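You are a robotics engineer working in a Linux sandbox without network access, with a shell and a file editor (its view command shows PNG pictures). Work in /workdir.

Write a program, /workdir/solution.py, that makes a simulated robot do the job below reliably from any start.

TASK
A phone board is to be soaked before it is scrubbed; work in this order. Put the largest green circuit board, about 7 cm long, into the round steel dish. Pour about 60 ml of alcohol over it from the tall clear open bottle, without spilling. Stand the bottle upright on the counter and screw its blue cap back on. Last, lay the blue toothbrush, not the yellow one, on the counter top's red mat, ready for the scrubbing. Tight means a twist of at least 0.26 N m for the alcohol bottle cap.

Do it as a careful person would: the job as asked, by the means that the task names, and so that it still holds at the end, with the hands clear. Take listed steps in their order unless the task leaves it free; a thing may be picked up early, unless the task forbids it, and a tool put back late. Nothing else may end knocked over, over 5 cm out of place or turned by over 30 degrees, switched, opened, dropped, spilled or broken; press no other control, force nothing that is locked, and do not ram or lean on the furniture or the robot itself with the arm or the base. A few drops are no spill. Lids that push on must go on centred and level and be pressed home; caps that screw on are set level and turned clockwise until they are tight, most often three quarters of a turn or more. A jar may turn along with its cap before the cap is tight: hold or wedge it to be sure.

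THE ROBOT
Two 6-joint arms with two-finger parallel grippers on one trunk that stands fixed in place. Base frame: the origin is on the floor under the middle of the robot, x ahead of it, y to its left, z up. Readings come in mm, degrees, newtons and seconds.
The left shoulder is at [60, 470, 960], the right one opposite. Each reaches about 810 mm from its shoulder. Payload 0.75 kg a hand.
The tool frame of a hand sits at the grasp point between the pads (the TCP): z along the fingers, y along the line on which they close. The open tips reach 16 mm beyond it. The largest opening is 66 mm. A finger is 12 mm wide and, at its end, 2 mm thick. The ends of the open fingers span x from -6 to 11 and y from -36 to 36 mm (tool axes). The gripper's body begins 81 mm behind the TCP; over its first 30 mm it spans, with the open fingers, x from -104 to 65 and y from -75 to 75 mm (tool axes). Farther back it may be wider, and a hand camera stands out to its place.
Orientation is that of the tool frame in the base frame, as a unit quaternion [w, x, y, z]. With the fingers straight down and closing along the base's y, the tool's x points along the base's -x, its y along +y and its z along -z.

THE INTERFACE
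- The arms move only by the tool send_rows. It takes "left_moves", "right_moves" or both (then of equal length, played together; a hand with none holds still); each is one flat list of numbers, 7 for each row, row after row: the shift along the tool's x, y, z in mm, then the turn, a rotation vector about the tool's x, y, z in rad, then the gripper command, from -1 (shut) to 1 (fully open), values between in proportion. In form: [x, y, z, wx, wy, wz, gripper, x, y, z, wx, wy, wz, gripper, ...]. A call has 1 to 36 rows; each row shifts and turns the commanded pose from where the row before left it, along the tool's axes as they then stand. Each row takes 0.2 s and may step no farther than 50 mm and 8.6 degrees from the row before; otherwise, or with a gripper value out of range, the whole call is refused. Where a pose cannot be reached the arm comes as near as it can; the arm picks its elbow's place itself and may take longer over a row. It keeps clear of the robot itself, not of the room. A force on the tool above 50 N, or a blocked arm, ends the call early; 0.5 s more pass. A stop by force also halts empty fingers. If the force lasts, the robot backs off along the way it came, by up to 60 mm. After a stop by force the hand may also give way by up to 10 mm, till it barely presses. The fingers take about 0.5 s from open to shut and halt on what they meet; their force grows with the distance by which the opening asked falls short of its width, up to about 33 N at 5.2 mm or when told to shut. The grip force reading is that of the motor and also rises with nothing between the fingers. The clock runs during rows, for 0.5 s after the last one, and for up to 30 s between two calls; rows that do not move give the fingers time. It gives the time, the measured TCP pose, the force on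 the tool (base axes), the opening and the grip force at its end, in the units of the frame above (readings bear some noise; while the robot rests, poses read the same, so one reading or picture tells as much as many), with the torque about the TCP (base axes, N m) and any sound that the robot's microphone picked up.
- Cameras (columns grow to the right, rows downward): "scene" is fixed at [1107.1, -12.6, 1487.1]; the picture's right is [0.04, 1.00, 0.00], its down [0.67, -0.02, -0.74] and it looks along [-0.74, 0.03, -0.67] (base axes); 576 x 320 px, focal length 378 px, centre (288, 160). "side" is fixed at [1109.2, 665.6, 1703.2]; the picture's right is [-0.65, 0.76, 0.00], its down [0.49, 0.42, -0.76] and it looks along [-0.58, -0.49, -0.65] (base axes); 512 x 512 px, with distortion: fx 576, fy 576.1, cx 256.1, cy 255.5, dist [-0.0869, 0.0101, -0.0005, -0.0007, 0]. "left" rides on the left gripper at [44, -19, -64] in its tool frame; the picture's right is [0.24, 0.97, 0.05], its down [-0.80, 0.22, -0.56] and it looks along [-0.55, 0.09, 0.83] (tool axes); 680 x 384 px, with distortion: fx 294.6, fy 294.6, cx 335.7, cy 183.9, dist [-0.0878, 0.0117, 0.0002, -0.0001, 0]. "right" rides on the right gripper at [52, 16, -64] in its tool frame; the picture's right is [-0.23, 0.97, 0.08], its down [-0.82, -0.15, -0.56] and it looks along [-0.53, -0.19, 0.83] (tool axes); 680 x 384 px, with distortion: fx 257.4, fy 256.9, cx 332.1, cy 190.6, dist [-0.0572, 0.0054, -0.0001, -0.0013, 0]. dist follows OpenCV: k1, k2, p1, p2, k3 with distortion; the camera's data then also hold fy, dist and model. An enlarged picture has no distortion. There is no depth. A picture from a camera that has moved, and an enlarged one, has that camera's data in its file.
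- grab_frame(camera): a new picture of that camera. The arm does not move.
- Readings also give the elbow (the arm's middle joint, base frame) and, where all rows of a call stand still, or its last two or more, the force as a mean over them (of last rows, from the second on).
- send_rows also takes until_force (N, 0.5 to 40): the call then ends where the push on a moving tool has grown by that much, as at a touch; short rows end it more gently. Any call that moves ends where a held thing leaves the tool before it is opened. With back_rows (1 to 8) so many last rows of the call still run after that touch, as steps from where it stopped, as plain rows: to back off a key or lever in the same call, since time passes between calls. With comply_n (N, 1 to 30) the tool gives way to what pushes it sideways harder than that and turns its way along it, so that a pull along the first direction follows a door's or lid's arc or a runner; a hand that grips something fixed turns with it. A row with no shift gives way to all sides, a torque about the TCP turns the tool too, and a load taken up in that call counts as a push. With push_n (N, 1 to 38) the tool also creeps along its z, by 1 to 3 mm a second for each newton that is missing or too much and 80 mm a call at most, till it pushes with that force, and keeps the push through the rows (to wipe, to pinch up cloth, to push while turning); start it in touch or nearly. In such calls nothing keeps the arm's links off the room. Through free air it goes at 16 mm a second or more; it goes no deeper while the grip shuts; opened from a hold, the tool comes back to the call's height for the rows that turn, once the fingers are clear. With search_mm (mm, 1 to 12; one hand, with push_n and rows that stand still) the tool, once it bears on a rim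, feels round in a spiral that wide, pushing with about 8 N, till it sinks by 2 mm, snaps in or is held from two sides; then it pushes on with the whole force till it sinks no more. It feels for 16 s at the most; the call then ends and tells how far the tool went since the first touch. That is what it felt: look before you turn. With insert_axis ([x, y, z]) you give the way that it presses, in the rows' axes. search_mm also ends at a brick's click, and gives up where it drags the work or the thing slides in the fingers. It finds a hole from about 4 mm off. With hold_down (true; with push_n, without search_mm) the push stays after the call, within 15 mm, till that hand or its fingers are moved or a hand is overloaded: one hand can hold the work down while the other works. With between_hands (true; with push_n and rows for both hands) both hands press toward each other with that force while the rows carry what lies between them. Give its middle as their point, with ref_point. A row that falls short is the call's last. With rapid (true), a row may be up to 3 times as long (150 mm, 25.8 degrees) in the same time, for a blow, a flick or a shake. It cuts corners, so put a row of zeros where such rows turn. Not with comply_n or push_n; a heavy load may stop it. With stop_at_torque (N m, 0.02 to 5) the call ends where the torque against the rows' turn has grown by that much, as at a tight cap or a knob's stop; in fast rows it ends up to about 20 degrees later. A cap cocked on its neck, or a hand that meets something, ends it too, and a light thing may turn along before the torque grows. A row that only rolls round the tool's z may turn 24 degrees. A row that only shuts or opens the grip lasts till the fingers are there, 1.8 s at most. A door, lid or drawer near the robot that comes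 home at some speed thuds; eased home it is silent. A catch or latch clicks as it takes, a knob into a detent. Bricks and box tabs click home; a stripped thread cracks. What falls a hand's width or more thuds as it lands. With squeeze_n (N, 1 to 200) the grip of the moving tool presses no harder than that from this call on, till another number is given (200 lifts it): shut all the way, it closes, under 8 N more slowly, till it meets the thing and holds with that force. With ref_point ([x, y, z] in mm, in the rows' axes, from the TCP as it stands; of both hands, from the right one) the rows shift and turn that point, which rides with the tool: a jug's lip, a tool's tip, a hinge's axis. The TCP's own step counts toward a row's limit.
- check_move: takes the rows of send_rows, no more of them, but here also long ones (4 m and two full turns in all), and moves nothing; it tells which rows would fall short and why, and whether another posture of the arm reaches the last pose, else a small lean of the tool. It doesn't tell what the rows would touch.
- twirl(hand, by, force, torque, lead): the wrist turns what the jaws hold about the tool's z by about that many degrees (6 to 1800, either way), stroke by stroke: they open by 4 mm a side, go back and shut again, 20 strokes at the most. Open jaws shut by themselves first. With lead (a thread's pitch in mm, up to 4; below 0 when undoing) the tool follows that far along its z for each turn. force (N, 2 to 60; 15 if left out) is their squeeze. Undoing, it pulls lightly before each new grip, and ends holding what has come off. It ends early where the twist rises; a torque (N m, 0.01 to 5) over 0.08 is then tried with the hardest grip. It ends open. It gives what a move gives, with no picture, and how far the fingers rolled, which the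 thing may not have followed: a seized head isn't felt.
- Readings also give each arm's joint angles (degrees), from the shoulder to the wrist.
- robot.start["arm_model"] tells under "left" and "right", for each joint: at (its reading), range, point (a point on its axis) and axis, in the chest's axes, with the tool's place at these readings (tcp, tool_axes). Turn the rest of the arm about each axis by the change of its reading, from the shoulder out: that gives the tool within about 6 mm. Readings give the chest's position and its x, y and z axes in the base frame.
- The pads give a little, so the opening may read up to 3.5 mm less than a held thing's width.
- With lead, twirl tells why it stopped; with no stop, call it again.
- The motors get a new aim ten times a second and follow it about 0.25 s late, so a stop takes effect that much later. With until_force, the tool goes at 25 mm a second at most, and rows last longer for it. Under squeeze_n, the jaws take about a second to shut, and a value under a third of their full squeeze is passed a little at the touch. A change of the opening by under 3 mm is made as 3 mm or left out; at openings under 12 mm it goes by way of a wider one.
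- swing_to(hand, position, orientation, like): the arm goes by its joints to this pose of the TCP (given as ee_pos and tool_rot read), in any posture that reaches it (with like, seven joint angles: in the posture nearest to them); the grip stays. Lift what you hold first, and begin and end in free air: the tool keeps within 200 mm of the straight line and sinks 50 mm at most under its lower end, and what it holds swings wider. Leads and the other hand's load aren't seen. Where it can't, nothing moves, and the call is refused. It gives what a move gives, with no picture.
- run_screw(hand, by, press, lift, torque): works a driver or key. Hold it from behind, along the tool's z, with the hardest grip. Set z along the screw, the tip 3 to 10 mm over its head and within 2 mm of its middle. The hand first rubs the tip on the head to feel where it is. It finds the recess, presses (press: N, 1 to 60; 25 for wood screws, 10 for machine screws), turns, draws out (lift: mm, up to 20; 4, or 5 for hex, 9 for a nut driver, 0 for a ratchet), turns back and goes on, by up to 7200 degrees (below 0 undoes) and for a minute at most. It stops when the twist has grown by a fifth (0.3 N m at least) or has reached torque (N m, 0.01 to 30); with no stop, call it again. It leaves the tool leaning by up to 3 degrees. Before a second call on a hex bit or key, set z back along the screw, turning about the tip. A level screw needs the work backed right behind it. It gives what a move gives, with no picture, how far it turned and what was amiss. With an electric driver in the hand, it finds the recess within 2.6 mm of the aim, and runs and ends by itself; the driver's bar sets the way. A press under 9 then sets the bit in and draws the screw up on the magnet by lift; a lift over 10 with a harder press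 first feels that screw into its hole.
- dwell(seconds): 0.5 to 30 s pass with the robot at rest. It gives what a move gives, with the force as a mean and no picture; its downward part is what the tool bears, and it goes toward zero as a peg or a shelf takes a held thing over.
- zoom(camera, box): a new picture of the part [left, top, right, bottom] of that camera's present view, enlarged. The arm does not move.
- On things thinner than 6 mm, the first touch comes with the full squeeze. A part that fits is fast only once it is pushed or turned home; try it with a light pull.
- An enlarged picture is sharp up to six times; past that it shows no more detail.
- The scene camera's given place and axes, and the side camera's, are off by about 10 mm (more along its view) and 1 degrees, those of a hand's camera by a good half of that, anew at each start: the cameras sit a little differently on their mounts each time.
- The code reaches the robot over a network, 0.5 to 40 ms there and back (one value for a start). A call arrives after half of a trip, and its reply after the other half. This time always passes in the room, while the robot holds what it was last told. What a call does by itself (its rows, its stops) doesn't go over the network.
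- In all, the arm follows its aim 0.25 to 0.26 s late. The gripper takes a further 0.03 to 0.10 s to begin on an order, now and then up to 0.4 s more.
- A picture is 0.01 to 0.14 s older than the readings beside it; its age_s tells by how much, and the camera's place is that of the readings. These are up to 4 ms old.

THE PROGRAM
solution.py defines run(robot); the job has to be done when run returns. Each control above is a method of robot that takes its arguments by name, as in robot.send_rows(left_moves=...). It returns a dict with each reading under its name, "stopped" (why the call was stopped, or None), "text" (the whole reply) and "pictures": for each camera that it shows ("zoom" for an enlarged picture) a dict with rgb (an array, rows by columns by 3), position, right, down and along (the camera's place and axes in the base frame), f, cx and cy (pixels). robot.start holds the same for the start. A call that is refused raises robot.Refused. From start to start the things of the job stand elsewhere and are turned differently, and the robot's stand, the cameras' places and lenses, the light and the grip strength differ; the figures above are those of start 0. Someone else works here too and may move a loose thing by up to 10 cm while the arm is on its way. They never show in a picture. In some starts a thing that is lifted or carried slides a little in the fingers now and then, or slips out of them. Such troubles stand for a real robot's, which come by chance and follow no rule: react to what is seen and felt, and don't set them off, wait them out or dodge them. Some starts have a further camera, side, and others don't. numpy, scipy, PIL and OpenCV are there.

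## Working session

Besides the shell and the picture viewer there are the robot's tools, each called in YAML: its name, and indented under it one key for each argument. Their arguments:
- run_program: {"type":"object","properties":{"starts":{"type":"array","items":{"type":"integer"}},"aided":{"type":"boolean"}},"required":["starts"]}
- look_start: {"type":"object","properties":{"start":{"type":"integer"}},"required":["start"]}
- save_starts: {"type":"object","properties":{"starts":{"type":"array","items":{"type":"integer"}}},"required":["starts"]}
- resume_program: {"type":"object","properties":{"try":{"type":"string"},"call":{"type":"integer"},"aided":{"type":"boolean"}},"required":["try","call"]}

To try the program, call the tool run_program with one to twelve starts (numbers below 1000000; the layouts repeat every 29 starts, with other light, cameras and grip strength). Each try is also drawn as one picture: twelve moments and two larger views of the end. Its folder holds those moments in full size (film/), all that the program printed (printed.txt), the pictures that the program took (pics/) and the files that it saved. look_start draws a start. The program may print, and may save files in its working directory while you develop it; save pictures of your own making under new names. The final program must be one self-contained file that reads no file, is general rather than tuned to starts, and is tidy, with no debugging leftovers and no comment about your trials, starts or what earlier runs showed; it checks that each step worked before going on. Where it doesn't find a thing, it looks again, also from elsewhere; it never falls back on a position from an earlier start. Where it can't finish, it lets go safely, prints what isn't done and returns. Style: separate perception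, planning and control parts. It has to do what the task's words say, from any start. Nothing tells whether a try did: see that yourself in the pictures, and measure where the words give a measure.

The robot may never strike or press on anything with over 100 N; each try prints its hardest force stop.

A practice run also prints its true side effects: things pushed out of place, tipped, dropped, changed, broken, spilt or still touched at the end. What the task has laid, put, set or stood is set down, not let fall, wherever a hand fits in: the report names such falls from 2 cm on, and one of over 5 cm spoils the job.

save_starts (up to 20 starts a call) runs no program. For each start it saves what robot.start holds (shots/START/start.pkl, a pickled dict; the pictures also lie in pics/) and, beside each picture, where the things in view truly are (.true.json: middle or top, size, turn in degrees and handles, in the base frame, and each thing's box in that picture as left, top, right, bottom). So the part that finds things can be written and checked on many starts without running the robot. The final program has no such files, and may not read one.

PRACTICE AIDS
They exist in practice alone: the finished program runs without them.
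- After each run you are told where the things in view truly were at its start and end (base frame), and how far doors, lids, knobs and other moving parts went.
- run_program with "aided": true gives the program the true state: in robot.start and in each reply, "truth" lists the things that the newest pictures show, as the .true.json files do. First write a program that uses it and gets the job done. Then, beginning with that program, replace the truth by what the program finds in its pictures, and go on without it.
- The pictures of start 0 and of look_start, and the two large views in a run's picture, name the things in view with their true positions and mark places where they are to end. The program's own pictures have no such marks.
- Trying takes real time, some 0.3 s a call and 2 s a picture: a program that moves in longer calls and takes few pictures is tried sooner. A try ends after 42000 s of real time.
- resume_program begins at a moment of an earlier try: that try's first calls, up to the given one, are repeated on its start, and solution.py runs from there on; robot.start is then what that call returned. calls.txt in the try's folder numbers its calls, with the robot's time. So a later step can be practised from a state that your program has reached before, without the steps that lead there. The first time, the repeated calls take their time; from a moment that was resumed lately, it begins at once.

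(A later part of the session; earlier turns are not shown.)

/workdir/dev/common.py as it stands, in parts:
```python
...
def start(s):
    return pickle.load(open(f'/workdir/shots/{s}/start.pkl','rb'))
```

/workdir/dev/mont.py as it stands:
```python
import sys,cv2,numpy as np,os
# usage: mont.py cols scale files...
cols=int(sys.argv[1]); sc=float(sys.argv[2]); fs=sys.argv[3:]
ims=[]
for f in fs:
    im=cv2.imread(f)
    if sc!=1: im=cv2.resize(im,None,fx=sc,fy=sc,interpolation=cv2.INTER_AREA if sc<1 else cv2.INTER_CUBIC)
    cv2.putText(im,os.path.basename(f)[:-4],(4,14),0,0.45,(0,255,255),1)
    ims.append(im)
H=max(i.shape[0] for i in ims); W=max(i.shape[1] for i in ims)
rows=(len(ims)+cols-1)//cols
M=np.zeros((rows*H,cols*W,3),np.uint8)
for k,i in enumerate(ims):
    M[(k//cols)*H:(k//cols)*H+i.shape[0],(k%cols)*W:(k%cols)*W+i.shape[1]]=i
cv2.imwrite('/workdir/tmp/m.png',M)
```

View /workdir/tmp/m.png

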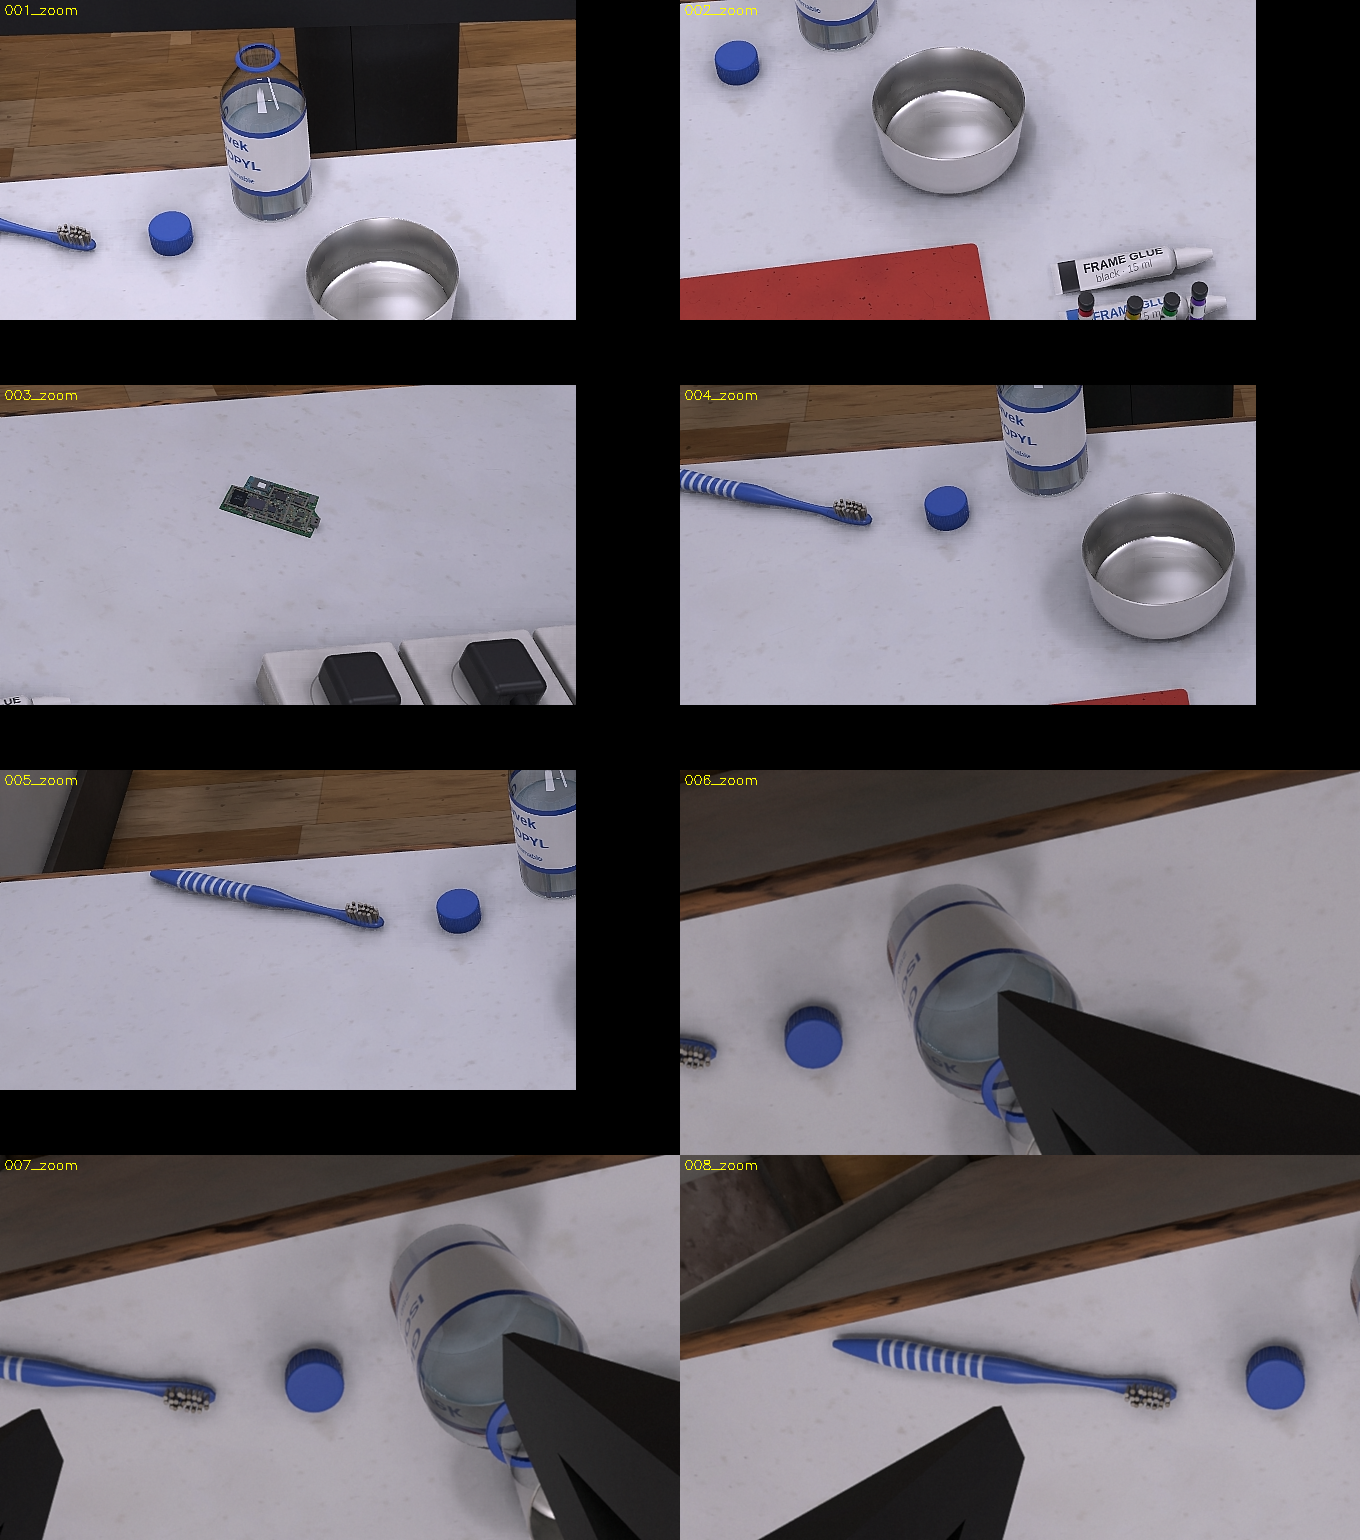

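```bash
cd /workdir && cat > dev/lib0.py <<'EOF'
import numpy as np, pickle, time, cv2
from scipy.spatial.transform import Rotation as Rot
J6=[0,1,3,4,5,6]
def rotm(v): return cv2.Rodrigues(np.asarray(v,float))[0]
def rotv(R): return Rot.from_matrix(R).as_rotvec()
def pose(R,p):
    T=np.eye(4); T[:3,:3]=R; T[:3,3]=p; return T
def inv(T):
    return pose(T[:3,:3].T,-T[:3,:3].T@T[:3,3])
DOWN=np.diag([-1.,1,-1])
def Rz(d): return rotm([0,0,np.radians(d)])
def Ry(d): return rotm([0,np.radians(d),0])
def Rx(d): return rotm([np.radians(d),0,0])
class Kin:
    def __init__(s,start,hand):
        m=start['arm_model'][hand]; c=np.array(start['chest position'])
        s.q0=np.radians(m['at'])[J6]; s.lim=np.radians(m['range'])[J6]
        s.pt=np.array(m['point'])[J6]+c; a=np.array(m['axis'])[J6]; s.ax=a/np.linalg.norm(a,axis=1)[:,None]
        u,_,v=np.linalg.svd(np.array(m['tool_axes']).T); s.T0=pose(u@v,np.array(m['tcp'])+c)
    def fk(s,q,full=False):
        T=np.eye(4); P=[];A=[]
        for i in range(6):
            P.append(T[:3,:3]@s.pt[i]+T[:3,3]); A.append(T[:3,:3]@s.ax[i])
            R=rotm(s.ax[i]*(q[i]-s.q0[i])); T=T@pose(R,s.pt[i]-R@s.pt[i])
        T=T@s.T0
        return (T,np.array(P),np.array(A)) if full else T
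    def ik(s,T,q):
        q=np.array(q,float)
        for it in range(60):
            C,P,A=s.fk(q,True)
            e=np.r_[T[:3,3]-C[:3,3],200*rotv(T[:3,:3]@C[:3,:3].T)]
            if np.abs(e).max()<0.01: return q
            J=np.vstack([np.cross(A,C[:3,3]-P).T,200*A.T])
            d=np.linalg.solve(J.T@J+4*np.eye(6),J.T@e)
            q=np.clip(q+d*min(1,0.3/np.abs(d).max()),s.lim[:,0],s.lim[:,1])
        return None
def read_pose(r,h):
    q=r[h+'_tool_rot']; return pose(Rot.from_quat([*q[1:],q[0]]).as_matrix(),r[h+'_ee_pos'])
class Arm:
    def __init__(s,robot,h):
        s.r=robot; s.h=h; s.k=Kin(robot.start,h); s.last=robot.start; s.cmd=read_pose(s.last,h); s.g=1.
    @property
    def T(s): return read_pose(s.last,s.h)
    @property
    def q(s): return np.radians(s.last[s.h+'_joint angles'])[J6]
    def send(s,Ts,**kw):
        for i in range(0,len(Ts),36):
            rows=[]
            for T in Ts[i:i+36]:
                D=inv(s.cmd)@T; rows+=[*D[:3,3],*rotv(D[:3,:3]),s.g]; s.cmd=T
            s.last=s.r.send_rows(**{s.h+'_moves':[float(x) for x in rows]},**kw)
            if s.last['stopped']:
                print('STOP',s.last['stopped']); s.cmd=s.T; break
        return s.last
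    def line(s,T,mm=30,deg=7,**kw):
        w=rotv(T[:3,:3]@s.cmd[:3,:3].T); d=T[:3,3]-s.cmd[:3,3]
        n=int(max(np.linalg.norm(d)/mm,np.degrees(np.linalg.norm(w))/deg))+1
        return s.send([pose(rotm(w*f)@s.cmd[:3,:3],s.cmd[:3,3]+d*f) for f in np.arange(1,n+1)/n]+[T],**kw)
    def grip(s,g,**kw):
        s.g=g; return s.send([s.cmd]*2,**kw)
EOF
cat dev/lib0.py > solution.py; cat >> solution.py <<'EOF'
def run(robot):
    rng=np.random.default_rng(1); log=[]
    arms={h:Arm(robot,h) for h in ('left','right')}
    for h,sg in (('left',1),('right',-1)):
        arms[h].line(pose(DOWN,[330,sg*400,1080]))
    for h,sg in (('left',1),('right',-1)):
        a=arms[h]; n=0
        while n<32:
            p=[rng.uniform(380,620),sg*rng.uniform(-50,330),rng.uniform(990,1080)]
            R=Rz(rng.uniform(-50,50)-sg*10)@Ry(rng.uniform(-25,15))@Rx(rng.uniform(-20,20))@DOWN
            T=pose(R,p); q=a.k.ik(T,a.q)
            if q is None or q[2]<0.3: continue
            r=a.line(T); n+=1
            f=robot.grab_frame(camera=h)
            log.append(dict(h=h,cmd=T,r={k:v for k,v in r.items() if k!='truth'},pic=f['pictures'][h],truth=f['truth']))
        a.line(pose(DOWN,[330,sg*400,1080]))
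    pickle.dump((robot.start,log),open('log.pkl','wb'))
EOF
```

```text
(no output)
```

run_program:
  starts: [0,3]
  aided: true

```text
start 0: the program ran to its end; ended at 146 s after 132 calls; force stops 0; side effects: none; picture: runs/004_start0/film.png
truly, at the start (base frame, mm): donor board middle [444.0, 333.0, 784.0], turned -119.0 degrees; steel wash dish middle [511.0, -4.0, 803.0], turned 31.0 degrees; alcohol bottle middle [395.0, -82.0, 856.0], turned 21.0 degrees; repair counter top [699.0, 156.0, 782.0], turned 94.0 degrees; old toothbrush middle [413.0, -293.0, 789.0], turned -108.0 degrees; red heat mat top [659.0, -93.0, 784.0], turned 96.0 degrees; alcohol bottle cap middle [436.0, -152.0, 790.0], turned 58.0 degrees; dispenser dish middle [697.0, -317.0, 881.0], slid to -0.0 (shut 0.0, open 5.0)
truly, at the end (base frame, mm): donor board middle [444.0, 333.0, 784.0], turned -119.0 degrees; steel wash dish middle [511.0, -4.0, 803.0], turned 31.0 degrees; alcohol bottle middle [395.0, -82.0, 856.0], turned 21.0 degrees; repair counter top [699.0, 156.0, 782.0], turned 94.0 degrees; old toothbrush middle [413.0, -293.0, 789.0], turned -108.0 degrees; red heat mat top [659.0, -93.0, 784.0], turned 96.0 degrees; alcohol bottle cap middle [436.0, -152.0, 790.0], turned 58.0 degrees; earpiece drawer middle [646.0, 592.0, 946.0], slid to -0.0 (shut 0.0, open 90.0); cell charger plug middle [638.0, 411.0, 815.0], turned 94.0 degrees; UV lamp plug middle [633.0, 498.0, 815.0], turned 94.0 degrees; screen warmer plug middle [644.0, 322.0, 815.0], turned 94.0 degrees; motor drawer middle [646.0, 592.0, 897.0], slid to 0.0 (shut 0.0, open 90.0); dispenser dish middle [697.0, -317.0, 881.0], slid to -0.0 (shut 0.0, open 5.0); ringer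 drawer middle [640.0, 673.0, 946.0], slid to 0.0 (shut 0.0, open 90.0); shield drawer middle [646.0, 592.0, 848.0], slid to 0.0 (shut 0.0, open 90.0); hot-air station plug middle [696.0, -405.0, 815.0], turned 94.0 degrees
truly, parts that move: dispenser dish slides from 0 (shut) to 5 (open) mm: -0 at the start, -0 to -0 on the way, -0 at the end; earpiece drawer slides from 0 (shut) to 90 (open) mm: -0 at the start, -0 to -0 on the way, -0 at the end; motor drawer slides from 0 (shut) to 90 (open) mm: 0 at the start, 0 to 0 on the way, 0 at the end; ringer drawer slides from 0 (shut) to 90 (open) mm: 0 at the start, 0 to 0 on the way, 0 at the end; shield drawer slides from 0 (shut) to 90 (open) mm: 0 at the start, 0 to 0 on the way, 0 at the end

start 3: the program ran to its end; ended at 148 s after 132 calls; force stops 0; side effects: none; picture: runs/004_start3/film.png
truly, at the start (base frame, mm): donor board middle [277.0, 267.0, 776.0], turned 163.0 degrees; steel wash dish middle [344.0, 123.0, 795.0], turned 56.0 degrees; alcohol bottle middle [479.0, -58.0, 848.0], turned 166.0 degrees; repair counter top [616.0, 217.0, 774.0], turned 96.0 degrees; old toothbrush middle [425.0, -191.0, 781.0], turned -153.0 degrees; red heat mat top [584.0, -32.0, 775.0], turned 99.0 degrees; alcohol bottle cap middle [358.0, -105.0, 782.0], turned 149.0 degrees; black glue tube middle [539.0, 162.0, 780.0], turned -84.0 degrees; black glue cap middle [535.0, 201.0, 785.0], turned -84.0 degrees; star screwdriver middle [620.0, 148.0, 828.0], turned 96.0 degrees; cross screwdriver middle [622.0, 124.0, 828.0], turned 96.0 degrees; hex screwdriver middle [616.0, 191.0, 828.0], turned 96.0 degrees; clear glue tube middle [574.0, 166.0, 780.0], turned -84.0 degrees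; tripoint screwdriver middle [620.0, 172.0, 828.0], turned 96.0 degrees; clear glue cap middle [570.0, 205.0, 785.0], turned -84.0 degrees; dispenser dish middle [636.0, -257.0, 872.0], slid to -0.0 (shut 0.0, open 5.0)
truly, at the end (base frame, mm): donor board middle [277.0, 267.0, 776.0], turned 163.0 degrees; steel wash dish middle [344.0, 123.0, 795.0], turned 56.0 degrees; alcohol bottle middle [479.0, -58.0, 848.0], turned 166.0 degrees; repair counter top [616.0, 217.0, 774.0], turned 96.0 degrees; old toothbrush middle [425.0, -191.0, 781.0], turned -153.0 degrees; red heat mat top [584.0, -32.0, 775.0], turned 99.0 degrees; screen warmer plug middle [555.0, 381.0, 806.0], turned 96.0 degrees; cell charger plug middle [546.0, 469.0, 806.0], turned 96.0 degrees; earpiece drawer middle [547.0, 651.0, 937.0], slid to -0.0 (shut 0.0, open 90.0); UV lamp plug middle [537.0, 557.0, 806.0], turned 96.0 degrees; sponge middle [565.0, -466.0, 790.0]; dispenser dish middle [636.0, -257.0, 872.0], slid to -0.0 (shut 0.0, open 5.0); hot-air station plug middle [633.0, -344.0, 806.0], turned 96.0 degrees; black glue cap middle [535.0, 201.0, 785.0], turned -84.0 degrees; cell charger cord middle [619.0, 489.0, 794.0]; alcohol bottle cap middle [358.0, -105.0, 782.0], turned 149.0 degrees
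truly, parts that move: dispenser dish slides from 0 (shut) to 5 (open) mm: -0 at the start, -0 to -0 on the way, -0 at the end; earpiece drawer slides from 0 (shut) to 90 (open) mm: -0 at the start, -0 to -0 on the way, -0 at the end
```

```bash
cd /workdir && ls runs/004_start0 && python3 dev/mont.py 3 0.75 $(ls runs/004_start0/pics/*.png | sed -n '5~6p' | head -12)
```

```text
calls.txt
film
film.png
log.pkl
pics
printed.txt
solution.py
```

View /workdir/tmp/m.png

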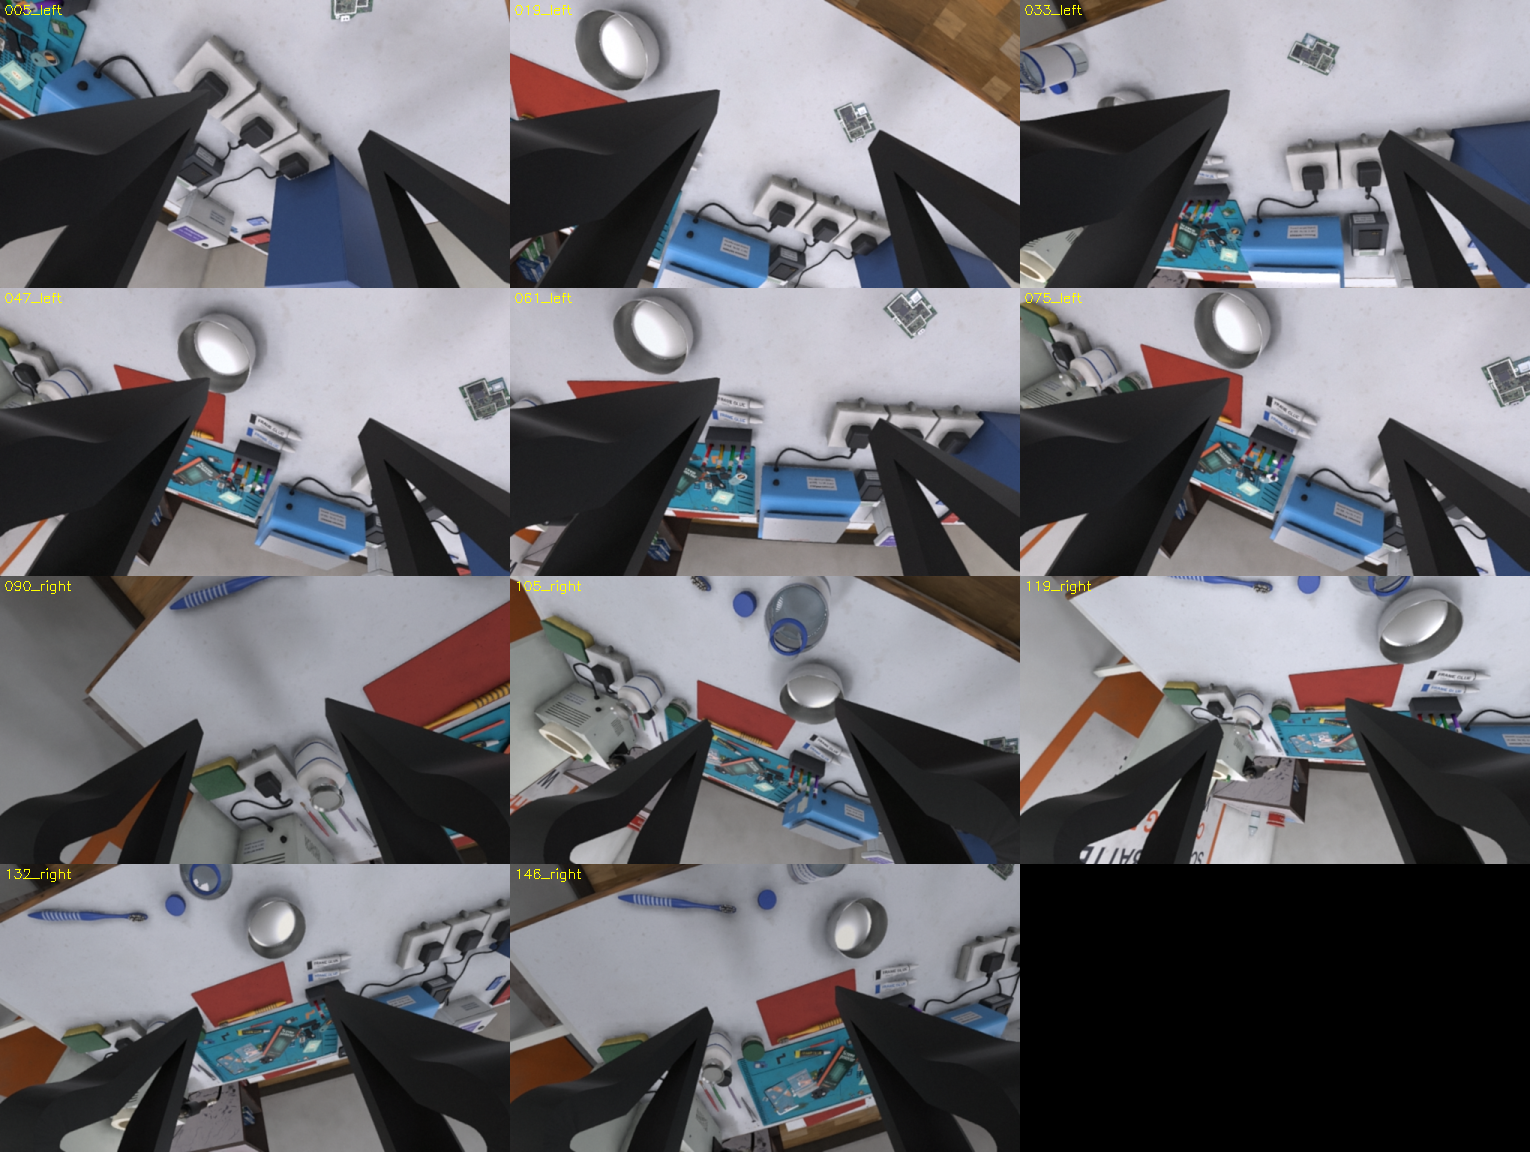

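```bash
cd /workdir && cat > dev/ba0.py <<'EOF'
import sys; sys.path.insert(0,'/workdir/dev')
from lib0 import *
import scipy.sparse as sp
np.set_printoptions(precision=2,suppress=True,linewidth=170)
def camT(p):
    R=np.array([p['right'],p['down'],p['along']]).T; u,_,v=np.linalg.svd(R); return pose(u@v,p['position'])
def undist(p,uv):
    K=np.array([[p['f'],0,p['cx']-0.5],[0,p.get('fy',p['f']),p['cy']-0.5],[0,0,1]])
    return cv2.undistortPointsIter(np.asarray(uv,float).reshape(-1,1,2),K,np.array(p.get('dist',np.zeros(5))),None,None,(3,30,1e-6)).reshape(-1,2)
def skew(v):
    v=np.asarray(v); S=np.zeros(v.shape[:-1]+(3,3)); S[...,0,1]=-v[...,2];S[...,0,2]=v[...,1];S[...,1,0]=v[...,2];S[...,1,2]=-v[...,0];S[...,2,0]=-v[...,1];S[...,2,1]=v[...,0]; return S
def tracks(log):
    sift=cv2.SIFT_create(1500,contrastThreshold=0.015,enable_precise_upscale=True); F=[]
    masks={}
    for h in ('left','right'):
        g=np.array([e['pic']['rgb'].max(2) for e in log if e['h']==h])
        if len(g): masks[h]=cv2.erode((np.percentile(g,80,axis=0)>85).astype(np.uint8),np.ones((11,11)))
    for e in log:
        k,d=sift.detectAndCompute(cv2.cvtColor(e['pic']['rgb'],cv2.COLOR_RGB2GRAY),masks[e['h']])
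        d=np.sqrt(d/d.sum(1,keepdims=True)); F.append((undist(e['pic'],[x.pt for x in k]),d))
    print('features',np.mean([len(f[0]) for f in F]))
    par={}
    def find(a):
        while par.setdefault(a,a)!=a: par[a]=par[par[a]]; a=par[a]
        return a
    C=[camT(e['pic']) for e in log]
    for i in range(len(log)):
        for j in range(i):
            S=F[i][1]@F[j][1].T; b=S.argmax(1); s2=np.partition(S,-2,axis=1)[:,-2:]
            ok=(np.sqrt(np.maximum(2-2*s2[:,1],0))<0.78*np.sqrt(2-2*s2[:,0]))&(S.argmax(0)[b]==np.arange(len(b)))
            a=np.nonzero(ok)[0]; b=b[a]
            if len(a)<15: continue
            E,m=cv2.findEssentialMat(F[i][0][a],F[j][0][b],np.eye(3),cv2.USAC_ACCURATE,0.999,0.8/270)
            if m is None or m.sum()<15: continue
            for x,y in zip(a[m[:,0]>0],b[m[:,0]>0]): par[find((i,x))]=find((j,y))
    G={}
    for a in list(par): G.setdefault(find(a),[]).append(a)
    vi=[];pi=[];uv=[];n=0
    for g in G.values():
        if len(g)<3 or len({a for a,_ in g})<len(g): continue
        for a,x in g: vi.append(a);pi.append(n);uv.append(F[a][0][x])
        n+=1
    return np.array(vi),np.array(pi),np.array(uv)
def triang(C,vi,pi,uv):
    d=np.einsum('nij,nj->ni',C[vi,:3,:3],np.c_[uv,np.ones(len(uv))]); d/=np.linalg.norm(d,axis=1)[:,None]
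    M=np.eye(3)-d[:,:,None]*d[:,None]; n=pi.max()+1
    A=np.zeros((n,3,3));b=np.zeros((n,3)); np.add.at(A,pi,M+1e-3*np.eye(3)); np.add.at(b,pi,np.einsum('nij,nj->ni',M,C[vi,:3,3])+1e-3*(C[vi,:3,3]+500*d))
    return np.linalg.solve(A,b[...,None])[...,0]
def ba(C0,vi,pi,uv,Kinv,its=30):
    n=len(C0); dl=np.zeros((n,6)); X=triang(C0,vi,pi,uv); m=len(X)
    for it in range(its):
        C=np.array([pose(rotm(d[3:])@c[:3,:3],c[:3,3]+d[:3]) for c,d in zip(C0,dl)])
        Rt=C[vi,:3,:3].transpose(0,2,1); D=X[pi]-C[vi,:3,3]; P=np.einsum('nij,nj->ni',Rt,D)
        z=np.maximum(P[:,2],20); r=(P[:,:2]/z[:,None]-uv)*270
        Jp=np.zeros((len(z),2,3)); Jp[:,0,0]=Jp[:,1,1]=1/z; Jp[:,:,2]=-P[:,:2]/z[:,None]**2; Jp=270*Jp@Rt
        Jc=np.concatenate([-Jp,Jp@skew(D)],2)
        sc=max(0.6,10*0.7**it); e=np.linalg.norm(r,axis=1); w=(P[:,2]>20)/(1+(e/sc)**2)/0.3**2
        V=np.tile(np.eye(3)*1e-5,(m,1,1)); np.add.at(V,pi,w[:,None,None]*Jp.transpose(0,2,1)@Jp)
        gp=np.zeros((m,3)); np.add.at(gp,pi,w[:,None]*np.einsum('nij,ni->nj',Jp,r))
        U=np.zeros((n,6,6)); np.add.at(U,vi,w[:,None,None]*Jc.transpose(0,2,1)@Jc)
        gc=np.zeros((n,6)); np.add.at(gc,vi,w[:,None]*np.einsum('nij,ni->nj',Jc,r))
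        W=np.zeros((n,6,m,3)); W[vi,:,pi,:]=w[:,None,None]*Jc.transpose(0,2,1)@Jp
        Vi=np.linalg.inv(V); W=W.reshape(6*n,m,3); WV=np.einsum('amj,mjk->amk',W,Vi).reshape(6*n,-1); W=W.reshape(6*n,-1)
        H=sp.block_diag(U).toarray()-WV@W.T; g=gc.ravel()-WV@gp.ravel()
        dc=-np.linalg.solve(H+Kinv,g+Kinv@dl.ravel())
        dX=-np.einsum('mij,mj->mi',Vi,gp+(W.T@dc).reshape(m,3)); nr=np.linalg.norm(dX,axis=1,keepdims=True); X+=dX*np.minimum(1,80/np.maximum(nr,1e-9))
        b=H@dl.ravel()-g
        dl+=dc.reshape(n,6)
    print('median px',np.median(e),'inl',(e<1).mean(),'obs',len(e),'pts',m)
    return dl,X,C,e,H,b
if __name__=='__main__':
    st,log=pickle.load(open(sys.argv[1]+'/log.pkl','rb'))
    vi,pi,uv=tracks(log); C0=np.array([camT(e['pic']) for e in log])
    Kinv=np.diag(np.tile(1/np.r_[8,8,8,.06,.06,.06]**2,len(log)))
    dl,X,C,e,H,b=ba(C0,vi,pi,uv,Kinv)
    pickle.dump((dl,X,C,e,H,b,vi,pi,uv),open(sys.argv[1]+'/ba.pkl','wb'))
    for i,l in enumerate(log):
        if i%3: continue
        T=read_pose(l['r'],l['h']); k=Kin(st,l['h']); q=np.array(l['r'][l['h']+'_joint angles'])[J6]
        print(l['h'][0],((vi==i)&(e<1)).sum(),q.round(0),'dp',dl[i,:3].round(1),'rot',np.degrees(dl[i,3:]).round(1),'fk',(k.fk(np.radians(q))[:3,3]-T[:3,3]).round(1),'cmd',(T[:3,3]-l['cmd'][:3,3]).round(1))
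EOF
time python3 dev/ba0.py runs/004_start0; python3 dev/ba0.py runs/004_start3
```

```text
features 856.203125
median px 0.3469688192386631 inl 0.7927458170983268 obs 17452 pts 2864
l 153 [23. 16. 81. -8. 75. 59.] dp [ 5.3  0.8 -0.8] rot [-0.7 -0.1  1.6] fk [0.4 0.6 0.1] cmd [-1.2  3.1  2.3]
l 228 [ 50.  20.  71. -14.  90.  -4.] dp [ 1.5  0.8 -4.7] rot [-0.1 -0.3  1.6] fk [0.3 0.5 0. ] cmd [  1.8  -0.5 -11.5]
l 183 [38. 16. 76.  3. 87. 50.] dp [ 4.6  0.6 -2.8] rot [-0.1  0.2  1.6] fk [-0.5  0.  -0. ] cmd [ 1.3  0.5 -3.7]
l 288 [31. 35. 55.  9. 72. 17.] dp [ 2.7 -0.4  0.3] rot [-0.3  0.5  1.4] fk [0.4 0.5 0.1] cmd [-1.8 -0.5 -6.6]
l 181 [18.  9. 81.  5. 92. -5.] dp [ 1.9 -3.  -2.2] rot [-0.   0.   1.5] fk [0.1 0.  0.2] cmd [ 4.2  1.  -8.1]
l 203 [30. 17. 83. -1. 71. 15.] dp [ 3.5 -1.3 -1.3] rot [-0.3  0.1  1.7] fk [0.2 0.2 0.4] cmd [  1.6   0.1 -10.8]
l 199 [49. 20. 76. -5. 68. 50.] dp [ 5.2  1.3 -2.3] rot [-0.3  0.4  1.6] fk [-0.  -0.1  0. ] cmd [-0.8  3.4  3.1]
l 195 [48. 18. 75. -4. 69. 75.] dp [ 5.9  2.7 -2.5] rot [-0.4  0.5  1.4] fk [ 0.1  0.2 -0.2] cmd [2.  4.  3.6]
l 258 [41. 24. 61. -6. 90. 31.] dp [ 3.4  0.4 -3.4] rot [-0.3  0.1  1.5] fk [ 0.1  0.5 -0.6] cmd [0.2 2.6 1.7]
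l 263 [38. 15. 79. 11. 70. 38.] dp [ 4.5 -0.2 -1.8] rot [-0.2  0.6  1.4] fk [0.5 0.1 0.1] cmd [-2.7  3.4  1.9]
l 234 [42. 15. 82.  2. 63. 41.] dp [ 4.6  0.2 -1.8] rot [-0.3  0.6  1.5] fk [ 0.3  0.1 -0. ] cmd [ 1.8 -0.6 -9.7]
r 231 [ 30.  40.  32. -10. 119.   9.] dp [-3.7 -2.1  2.5] rot [2.9 1.1 3.6] fk [0.3 0.4 0.1] cmd [-2.   3.   1.2]
r 82 [20. 30. 60.  0. 96. 44.] dp [-7.1  2.5  5.1] rot [3.3 0.2 2.8] fk [ 0.1  0.  -0.1] cmd [-1.1  1.7  1.3]
r 117 [53. 31. 55.  6. 77. 38.] dp [-1.7 -1.8  3.1] rot [1.6 0.1 2.6] fk [ 0.   0.1 -0.7] cmd [2.8 2.4 2.3]
r 156 [ 57.  32.  54. -19.  90.  23.] dp [-1.  -2.6  1.2] rot [0.8 1.8 2.8] fk [ 0.5 -0.   0.3] cmd [-0.2 -0.8 -0.3]
r 163 [ 10.  10.  80.  26.  86. -52.] dp [ 0.7  0.6 -2.8] rot [ 2.9 -2.7  2. ] fk [ 0.1  0.4 -0.6] cmd [ 3.4 -1.1 -7.7]
r 181 [ 54.  18.  70. -26.  87.  53.] dp [-5.5  0.1 -0.1] rot [0.5 2.2 2.5] fk [-0.2  0.2  0.3] cmd [  2.2   3.4 -11.1]
r 212 [ 27.  46.  17. -22. 111.  23.] dp [-7.5 -0.4  0.8] rot [1.5 1.2 3.8] fk [ 0.1 -0.2  0.6] cmd [-1.1  4.7  0.2]
r 268 [49. 34. 37. -5. 94. 51.] dp [-5.3 -1.9  1.2] rot [1.2 0.6 3.4] fk [ 0.2 -0.   0.5] cmd [-2.5 -1.8  1.4]
r 190 [ 22.   8.  86.  22.  77. -30.] dp [-0.2  0.  -1.2] rot [ 2.7 -1.9  1.9] fk [0.  0.5 0.1] cmd [  2.9   0.1 -10.3]
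r 215 [ 27.  32.  42.  11. 104.  31.] dp [-6.3 -1.5  2.7] rot [ 2.8 -0.5  3.4] fk [ 0.1  0.4 -0. ] cmd [-0.3  3.3  3.8]
r 201 [31. 14. 75. 20. 84. 53.] dp [-5.2  0.8  5. ] rot [ 3.  -0.7  2.5] fk [-0.2  0.1 -0.2] cmd [ 0.6 -0.7 -8.6]
features 1030.15625
median px 0.36777627876336855 inl 0.7879593941696976 obs 18421 pts 2983
l 207 [23. 16. 81. -8. 74. 59.] dp [1.5 4.7 2.2] rot [-1.8  0.6  3. ] fk [-0.1  0.2 -0.4] cmd [-1.7  1.6 -0.3]
l 283 [ 50.  21.  70. -14.  90.  -4.] dp [-1.7 -1.4 -7.1] rot [0.4 0.6 3. ] fk [-0.1  0.2 -0.4] cmd [  1.8  -3.7 -10.7]
l 151 [38. 17. 75.  3. 87. 50.] dp [ 0.9  3.  -2.4] rot [-0.5  1.3  2.5] fk [ 0.3  0.  -0.3] cmd [ 2.1 -2.  -6.3]
l 372 [31. 34. 56.  9. 71. 17.] dp [ 2.9 -1.   4.7] rot [-1.   1.4  2. ] fk [0.3 0.3 0.1] cmd [ -2.4   1.3 -10.8]
l 239 [19.  9. 81.  5. 92. -4.] dp [-3.  -6.1 -1.5] rot [-1.1  0.6  2.2] fk [-0.3 -0.3  0.2] cmd [  2.8  -2.6 -10.1]
l 266 [30. 17. 83. -2. 72. 16.] dp [ 2.  -2.1 -0.2] rot [-0.9  0.9  3. ] fk [0.4 0.7 0.2] cmd [  1.1  -1.8 -10.9]
l 207 [49. 20. 75. -5. 68. 50.] dp [ 5.   2.3 -3.4] rot [-0.1  1.6  2.8] fk [ 0.3 -0.1 -0.3] cmd [-0.   2.2  2.1]
l 226 [48. 18. 76. -4. 68. 75.] dp [ 4.   5.7 -4. ] rot [-0.5  1.7  2.5] fk [ 0.1  0.4 -0.6] cmd [-0.8  1.8  0.8]
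l 299 [41. 24. 59. -6. 91. 32.] dp [ 0.5  0.8 -2.3] rot [-0.3  1.2  2.3] fk [-0.4  0.2 -0.2] cmd [-0.5  0.1  3.2]
l 296 [38. 15. 78. 12. 71. 38.] dp [ 2.  -0.3 -1.3] rot [-0.6  1.7  2. ] fk [-0.   0.2 -0.1] cmd [-2.3  2.8  3.3]
l 268 [42. 15. 82.  2. 63. 41.] dp [ 4.2  0.7 -1.6] rot [-0.5  1.7  2.5] fk [-0.  -0.1  0.1] cmd [  0.4  -1.3 -13.4]
r 235 [ 30.  39.  34. -10. 118.   9.] dp [-2.7 -1.3 -0.1] rot [ 1.6 -0.1  0.4] fk [ 0.1  0.2 -0.1] cmd [-2.5  1.4 -1.3]
r 72 [21. 30. 61.  0. 95. 44.] dp [-1.8 -3.5  2.7] rot [ 1.9 -0.  -0.1] fk [0.1 0.5 0.3] cmd [-2.6  1.3  0.2]
r 199 [53. 29. 57.  6. 76. 38.] dp [ 2.8 -2.2  0.8] rot [ 0.6 -0.  -0. ] fk [0.  0.3 0. ] cmd [-1.8 -2.7  0.9]
r 220 [ 57.  32.  54. -19.  90.  23.] dp [ 1.6  0.  -0.1] rot [ 0.4  0.1 -0.6] fk [ 0.2 -0.1  0.3] cmd [ 0.7 -1.2  0.8]
r 133 [ 10.  10.  80.  27.  87. -52.] dp [-6.4  8.4  2. ] rot [ 2.7 -1.3  0.3] fk [-0.2  0.1 -0.2] cmd [ 1.7  0.3 -7.7]
r 202 [ 54.  18.  70. -26.  86.  54.] dp [ 0.5 -3.9 -0. ] rot [ 0.5  0.3 -1. ] fk [0.5 0.3 0.3] cmd [ 1.6  3.4 -9.9]
r 134 [ 27.  43.  22. -21. 109.  24.] dp [-4.2 -3.9  2.7] rot [ 1.6 -0.1  0.2] fk [-0.2  0.7  0.6] cmd [-3.2  1.6 -0.9]
r 236 [49. 35. 36. -5. 94. 51.] dp [-0.4 -5.4  1.1] rot [0.5 0.1 0.3] fk [-0.5  0.4  0.4] cmd [ 0.  -0.9  2.6]
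r 169 [ 22.   8.  86.  22.  77. -30.] dp [-3.5  6.9  1.9] rot [ 2.2 -0.8  0. ] fk [-0.   0.3  0.4] cmd [ 2.4  1.2 -8.4]
r 209 [ 27.  31.  43.  12. 103.  31.] dp [-3.2 -3.2  2. ] rot [ 1.5 -0.3  0.7] fk [0.2 0.1 0.7] cmd [-0.2  3.   0.5]
r 201 [31. 15. 74. 21. 85. 53.] dp [-2.  -4.6 -0.5] rot [ 1.5 -0.1  0.4] fk [0.3 0.3 0. ] cmd [ 4.   0.4 -8.9]
real	0m39.269s
user	1m13.646s
sys	0m1.204s
```

```bash
cd /workdir && cat > dev/fit0.py <<'EOF'
import sys; sys.path.insert(0,'/workdir/dev')
from ba0 import *
from scipy.optimize import minimize
def feats(st,l,qprev):
    h=l['h']; k=Kin(st,h); q=k.ik(read_pose(l['r'],h),np.radians(l['r'][h+'_joint angles'])[J6])
    T,P,A=k.fk(q,True); c=l['pic']['position']
    J=np.vstack([np.cross(A,c-P).T,A.T]); G={}
    d=np.pi/180
    for i in range(6): G['off%d'%i]=J[:,i:i+1]*d
    ms=[(1,0.8,(P[1]+P[2])/2),(2,0.75,(P[2]+P[4])/2),(4,0.9,P[4]+0.42*(T[:3,3]-P[4]))]
    tau=np.array([sum(m*A[i]@np.cross(x-P[i],[0,0,-9.81e-3]) for j,m,x in ms if j>=i) for i in range(6)])
    for i in (1,2,3,4): G['flex%d'%i]=J[:,i:i+1]*tau[i]*d/3
    qc=k.ik(l['cmd'],q); 
    G['lash']=J*np.sign(q-qprev)*d
    G['glash']=J*np.tanh(tau/0.03)*d
    G['trail']=J*(qc-q)
    G['scale']=J*(q-k.q0)*d
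    G['sin']=np.c_[J*np.sin(q),J*np.cos(q)]*d
    G['sin2']=np.c_[J*np.sin(2*q),J*np.cos(2*q)]*d
    R=T[:3,:3]; Z=np.zeros((3,3))
    G['camp']=np.vstack([R,Z])*3; G['camr']=np.vstack([Z,R])*d
    G['tcpr']=np.vstack([-skew(c-T[:3,3])@R,R])*d
    G['tcprw']=np.vstack([-skew(c-T[:3,3]),np.eye(3)])*d
    G['basep']=np.vstack([np.eye(3),Z])*5; G['baser']=np.vstack([-skew(c-P[1]),np.eye(3)])*d
    Rl=np.eye(3); lp=[];lr=[]
    for i in range(5):
        Rl=Rl@rotm(k.ax[i]*(q[i]-k.q0[i])); lp.append(np.vstack([Rl,Z])); lr.append(np.vstack([-skew(c-P[i+1])@Rl,Rl])*d)
    G['linkp']=np.hstack(lp)*3; G['linkr']=np.hstack(lr)
    return G,tau
def load(run):
    st,log=pickle.load(open(run+'/log.pkl','rb')); dl,X,C,e,H,b,vi,pi,uv=pickle.load(open(run+'/ba.pkl','rb'))
    F=[];qp=np.zeros(6)
    for l in log:
        F.append(feats(st,l,qp)[0]); qp=np.radians(l['r'][l['h']+'_joint angles'])[J6]
    A={n:np.vstack([np.c_[f[n]*(l['h']=='left'),f[n]*(l['h']=='right')] for f,l in zip(F,log)]) for n in F[0]}
    K={n:a@a.T for n,a in A.items()}
    K['np']=np.diag(np.tile([1,1,1,0,0,0.],len(log))); K['nr']=np.diag(np.tile([0,0,0,1,1,1.],len(log)))*(np.pi/180)**2
    w,V=np.linalg.eigh((H+H.T)/2); S=np.tile([1,1,1,.003,.003,.003],len(log))
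    w,V=np.linalg.eigh(H*S[:,None]*S); ok=w>1e-3; L=(V[:,ok]*np.sqrt(w[ok])).T/S; y=(V[:,ok].T@(b*S))/np.sqrt(w[ok])
    return A,{n:L@k@L.T for n,k in K.items()},L,y
if __name__=='__main__':
    D=[load(r) for r in sys.argv[1:]]; names=list(D[0][1])
    def nll(x):
        f=0;g=np.zeros(len(x))
        for A,K,L,y in D:
            M=np.eye(len(y))*np.exp(2*x[-1])+sum(np.exp(2*s)*K[n] for s,n in zip(x,names)); Mi=np.linalg.inv(M); a=Mi@y
            f+=.5*y@a+.5*np.linalg.slogdet(M)[1]; Q=Mi-np.outer(a,a)
            g+=np.exp(2*x)*np.array([(Q*K[n]).sum() for n in names]+[np.trace(Q)])
        return f,g
    r=minimize(nll,np.full(len(names)+1,-1.),jac=True,method='L-BFGS-B',bounds=[(-7,3)]*(len(names)+1))
    print(r.fun,dict(zip(names+['pix'],np.exp(r.x).round(3).tolist())))
    for A,K,L,y in D:
        M=np.eye(len(y))*np.exp(2*r.x[-1])+sum(np.exp(2*s)*K[n] for s,n in zip(r.x,names)); a=L.T@np.linalg.solve(M,y)
        for s,n in zip(r.x,names):
            if n in A and s>-3: print('  ',n,np.exp(2*s)*A[n].T@a)
        print()
EOF
time python3 dev/fit0.py runs/004_start0 runs/004_start3
```

```text
1421.977223744983 {'off0': 0.691, 'off1': 0.187, 'off2': 0.001, 'off3': 2.331, 'off4': 1.118, 'off5': 2.231, 'flex1': 0.001, 'flex2': 0.071, 'flex3': 0.001, 'flex4': 0.116, 'lash': 0.003, 'glash': 0.001, 'trail': 0.003, 'scale': 0.033, 'sin': 0.003, 'sin2': 0.008, 'camp': 1.516, 'camr': 0.332, 'tcpr': 0.001, 'tcprw': 0.118, 'basep': 0.367, 'baser': 0.293, 'linkp': 0.059, 'linkr': 0.023, 'np': 0.125, 'nr': 0.024, 'pix': 1.465}
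   off0 [-0.3  -0.68]
   off1 [ 0.13 -0.11]
   off3 [0.69 2.66]
   off4 [ 0.03 -0.54]
   off5 [ 1.44 -3.8 ]
   flex2 [0.05 0.02]
   flex4 [0.04 0.09]
   camp [-0.52 -0.71  1.14  1.52 -0.54 -0.76]
   camr [-0.11  0.25 -0.05  0.44  0.09 -0.06]
   tcprw [-0.01  0.   -0.05 -0.05  0.12 -0.04]
   basep [-0.01  0.22 -0.04 -0.01 -0.2   0.1 ]
   baser [-0.15 -0.24  0.05  0.06 -0.12 -0.12]
   linkp [-0.   -0.02 -0.   -0.01 -0.01  0.   -0.01 -0.01  0.   -0.   -0.01 -0.   -0.02  0.02 -0.    0.03 -0.01  0.    0.02 -0.02 -0.02  0.01 -0.03  0.01 -0.03  0.   -0.   -0.02
  0.    0.  ]

   off0 [-0.78 -0.63]
   off1 [ 0.3  -0.03]
   off3 [3.02 2.26]
   off4 [1.59 1.47]
   off5 [ 1.67 -0.39]
   flex2 [ 0.06 -0.08]
   flex4 [0.01 0.05]
   camp [-2.37  0.25  2.97 -2.68 -0.02  0.75]
   camr [-0.24  0.54 -0.03  0.5  -0.11 -0.02]
   tcprw [ 0.18 -0.12 -0.03 -0.07  0.01  0.25]
   basep [ 0.12  0.38  0.12 -0.09 -0.36  0.07]
   baser [-0.27 -0.51  0.14  0.16 -0.11 -0.11]
   linkp [-0.01  0.01  0.   -0.02  0.03 -0.06  0.03 -0.05  0.03  0.   -0.06  0.05 -0.02 -0.01 -0.   -0.   -0.04  0.    0.01 -0.01 -0.02  0.02 -0.    0.03  0.04 -0.02  0.02  0.02
 -0.07 -0.  ]

real	0m9.247s
user	0m17.577s
sys	0m0.315s
```

```bash
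cd /workdir && cat > dev/fr.py <<'EOF'
import sys; sys.path.insert(0,'/workdir/dev')
from fit0 import *
for run in ('runs/004_start0','runs/004_start3'):
    st,log=pickle.load(open(run+'/log.pkl','rb'))
    for h in ('left','right'):
        k=Kin(st,h); Q=[];E=[];TA=[]
        for l in log:
            if l['h']!=h: continue
            q=k.ik(read_pose(l['r'],h),np.radians(l['r'][h+'_joint angles'])[J6]); Q.append(q); E.append(k.ik(l['cmd'],q)-q); TA.append(feats(st,l,q)[1])
        Q=np.degrees(Q);E=np.degrees(E)[1:];S=np.sign(np.diff(Q,axis=0)); big=np.abs(np.diff(Q,axis=0))>8
        print(run,h)
        for j in range(6):
            print('  ',j,'up',np.percentile(E[(S[:,j]>0)&big[:,j],j],[10,50,90]),'down',np.percentile(E[(S[:,j]<0)&big[:,j],j],[10,50,90]))
st,log=pickle.load(open('runs/004_start3/log.pkl','rb')); dl,X,C,e,H,b,vi,pi,uv=pickle.load(open('runs/004_start3/ba.pkl','rb'))
n=np.bincount(pi,e<0.8); X=X[n>=4]
im=np.full((700,1100,3),255,np.uint8)
for p in X[np.argsort(X[:,2])]:
    if p[2]<760: continue
    c=cv2.applyColorMap(np.uint8([[np.clip((p[2]-774)/250*255,0,255)]]),cv2.COLORMAP_JET)[0,0]
    cv2.circle(im,(int(550+p[1]*.6),int(p[0]*.6)),2,c.tolist(),-1)
for g in range(-800,1201,200):
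    cv2.line(im,(int(550+g*.6),0),(int(550+g*.6),700),(200,200,200)); cv2.line(im,(0,int(g*.6)),(1100,int(g*.6)),(200,200,200)); cv2.putText(im,str(g),(int(550+g*.6),12),0,.4,(0,0,0)); cv2.putText(im,str(g),(0,int(g*.6)),0,.4,(0,0,0))
cv2.imwrite('tmp/m.png',im)
print(np.histogram(X[:,2],np.arange(766,790,1)))
EOF
python3 dev/fr.py
```

```text
runs/004_start0 left
   0 up [0.14 0.37 0.58] down [0.08 0.38 0.56]
   1 up [0.18 0.9  1.21] down [-1.38 -1.27 -0.97]
   2 up [-0.6   0.07  0.31] down [-1.45 -1.11 -0.33]
   3 up [-0.65 -0.37 -0.17] down [-0.91 -0.56 -0.24]
   4 up [0.28 0.6  0.79] down [-0.92 -0.12  0.22]
   5 up [0.07 0.42 0.68] down [-0.49 -0.11  0.48]
runs/004_start0 right
   0 up [-0.18  0.04  0.09] down [-0.33 -0.16  0.21]
   1 up [-1.64  0.1   0.23] down [-2.02 -1.6  -0.92]
   2 up [-0.37  0.48  1.35] down [-0.04  0.73  3.51]
   3 up [-0.49 -0.03  0.2 ] down [-0.45 -0.25 -0.18]
   4 up [-1.03 -0.35  0.19] down [-1.07 -0.39  0.09]
   5 up [-0.14 -0.    0.37] down [-0.54 -0.35  0.  ]
runs/004_start3 left
   0 up [0.04 0.17 0.34] down [-0.11 -0.    0.15]
   1 up [0.15 0.59 1.08] down [-1.91 -1.51 -1.46]
   2 up [-0.29  0.14  0.54] down [-0.67 -0.53  0.18]
   3 up [-0.31 -0.2   0.02] down [-0.84 -0.48 -0.23]
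   4 up [-0.38 -0.05  0.32] down [-0.39 -0.17  0.09]
   5 up [-0.11  0.11  0.54] down [-0.36 -0.14 -0.04]
runs/004_start3 right
   0 up [-0.    0.1   0.29] down [-0.15  0.03  0.26]
   1 up [-0.69  0.64  1.2 ] down [-1.65 -1.4  -0.42]
   2 up [-0.44 -0.05  0.64] down [-1.97  0.27  0.87]
   3 up [-0.59 -0.42 -0.05] down [-0.8  -0.5  -0.35]
   4 up [-0.61  0.11  0.97] down [-0.59 -0.16  0.5 ]
   5 up [-0.23  0.11  0.37] down [-0.48 -0.25  0.08]
(array([1, 1, 2, 1, 1, 0, 1, 0, 0, 0, 1, 2, 1, 0, 3, 3, 3, 4, 6, 8, 2, 9, 7]), array([766, 767, 768, 769, 770, 771, 772, 773, 774, 775, 776, 777, 778, 779, 780, 781, 782, 783, 784, 785, 786, 787, 788, 789]))
```

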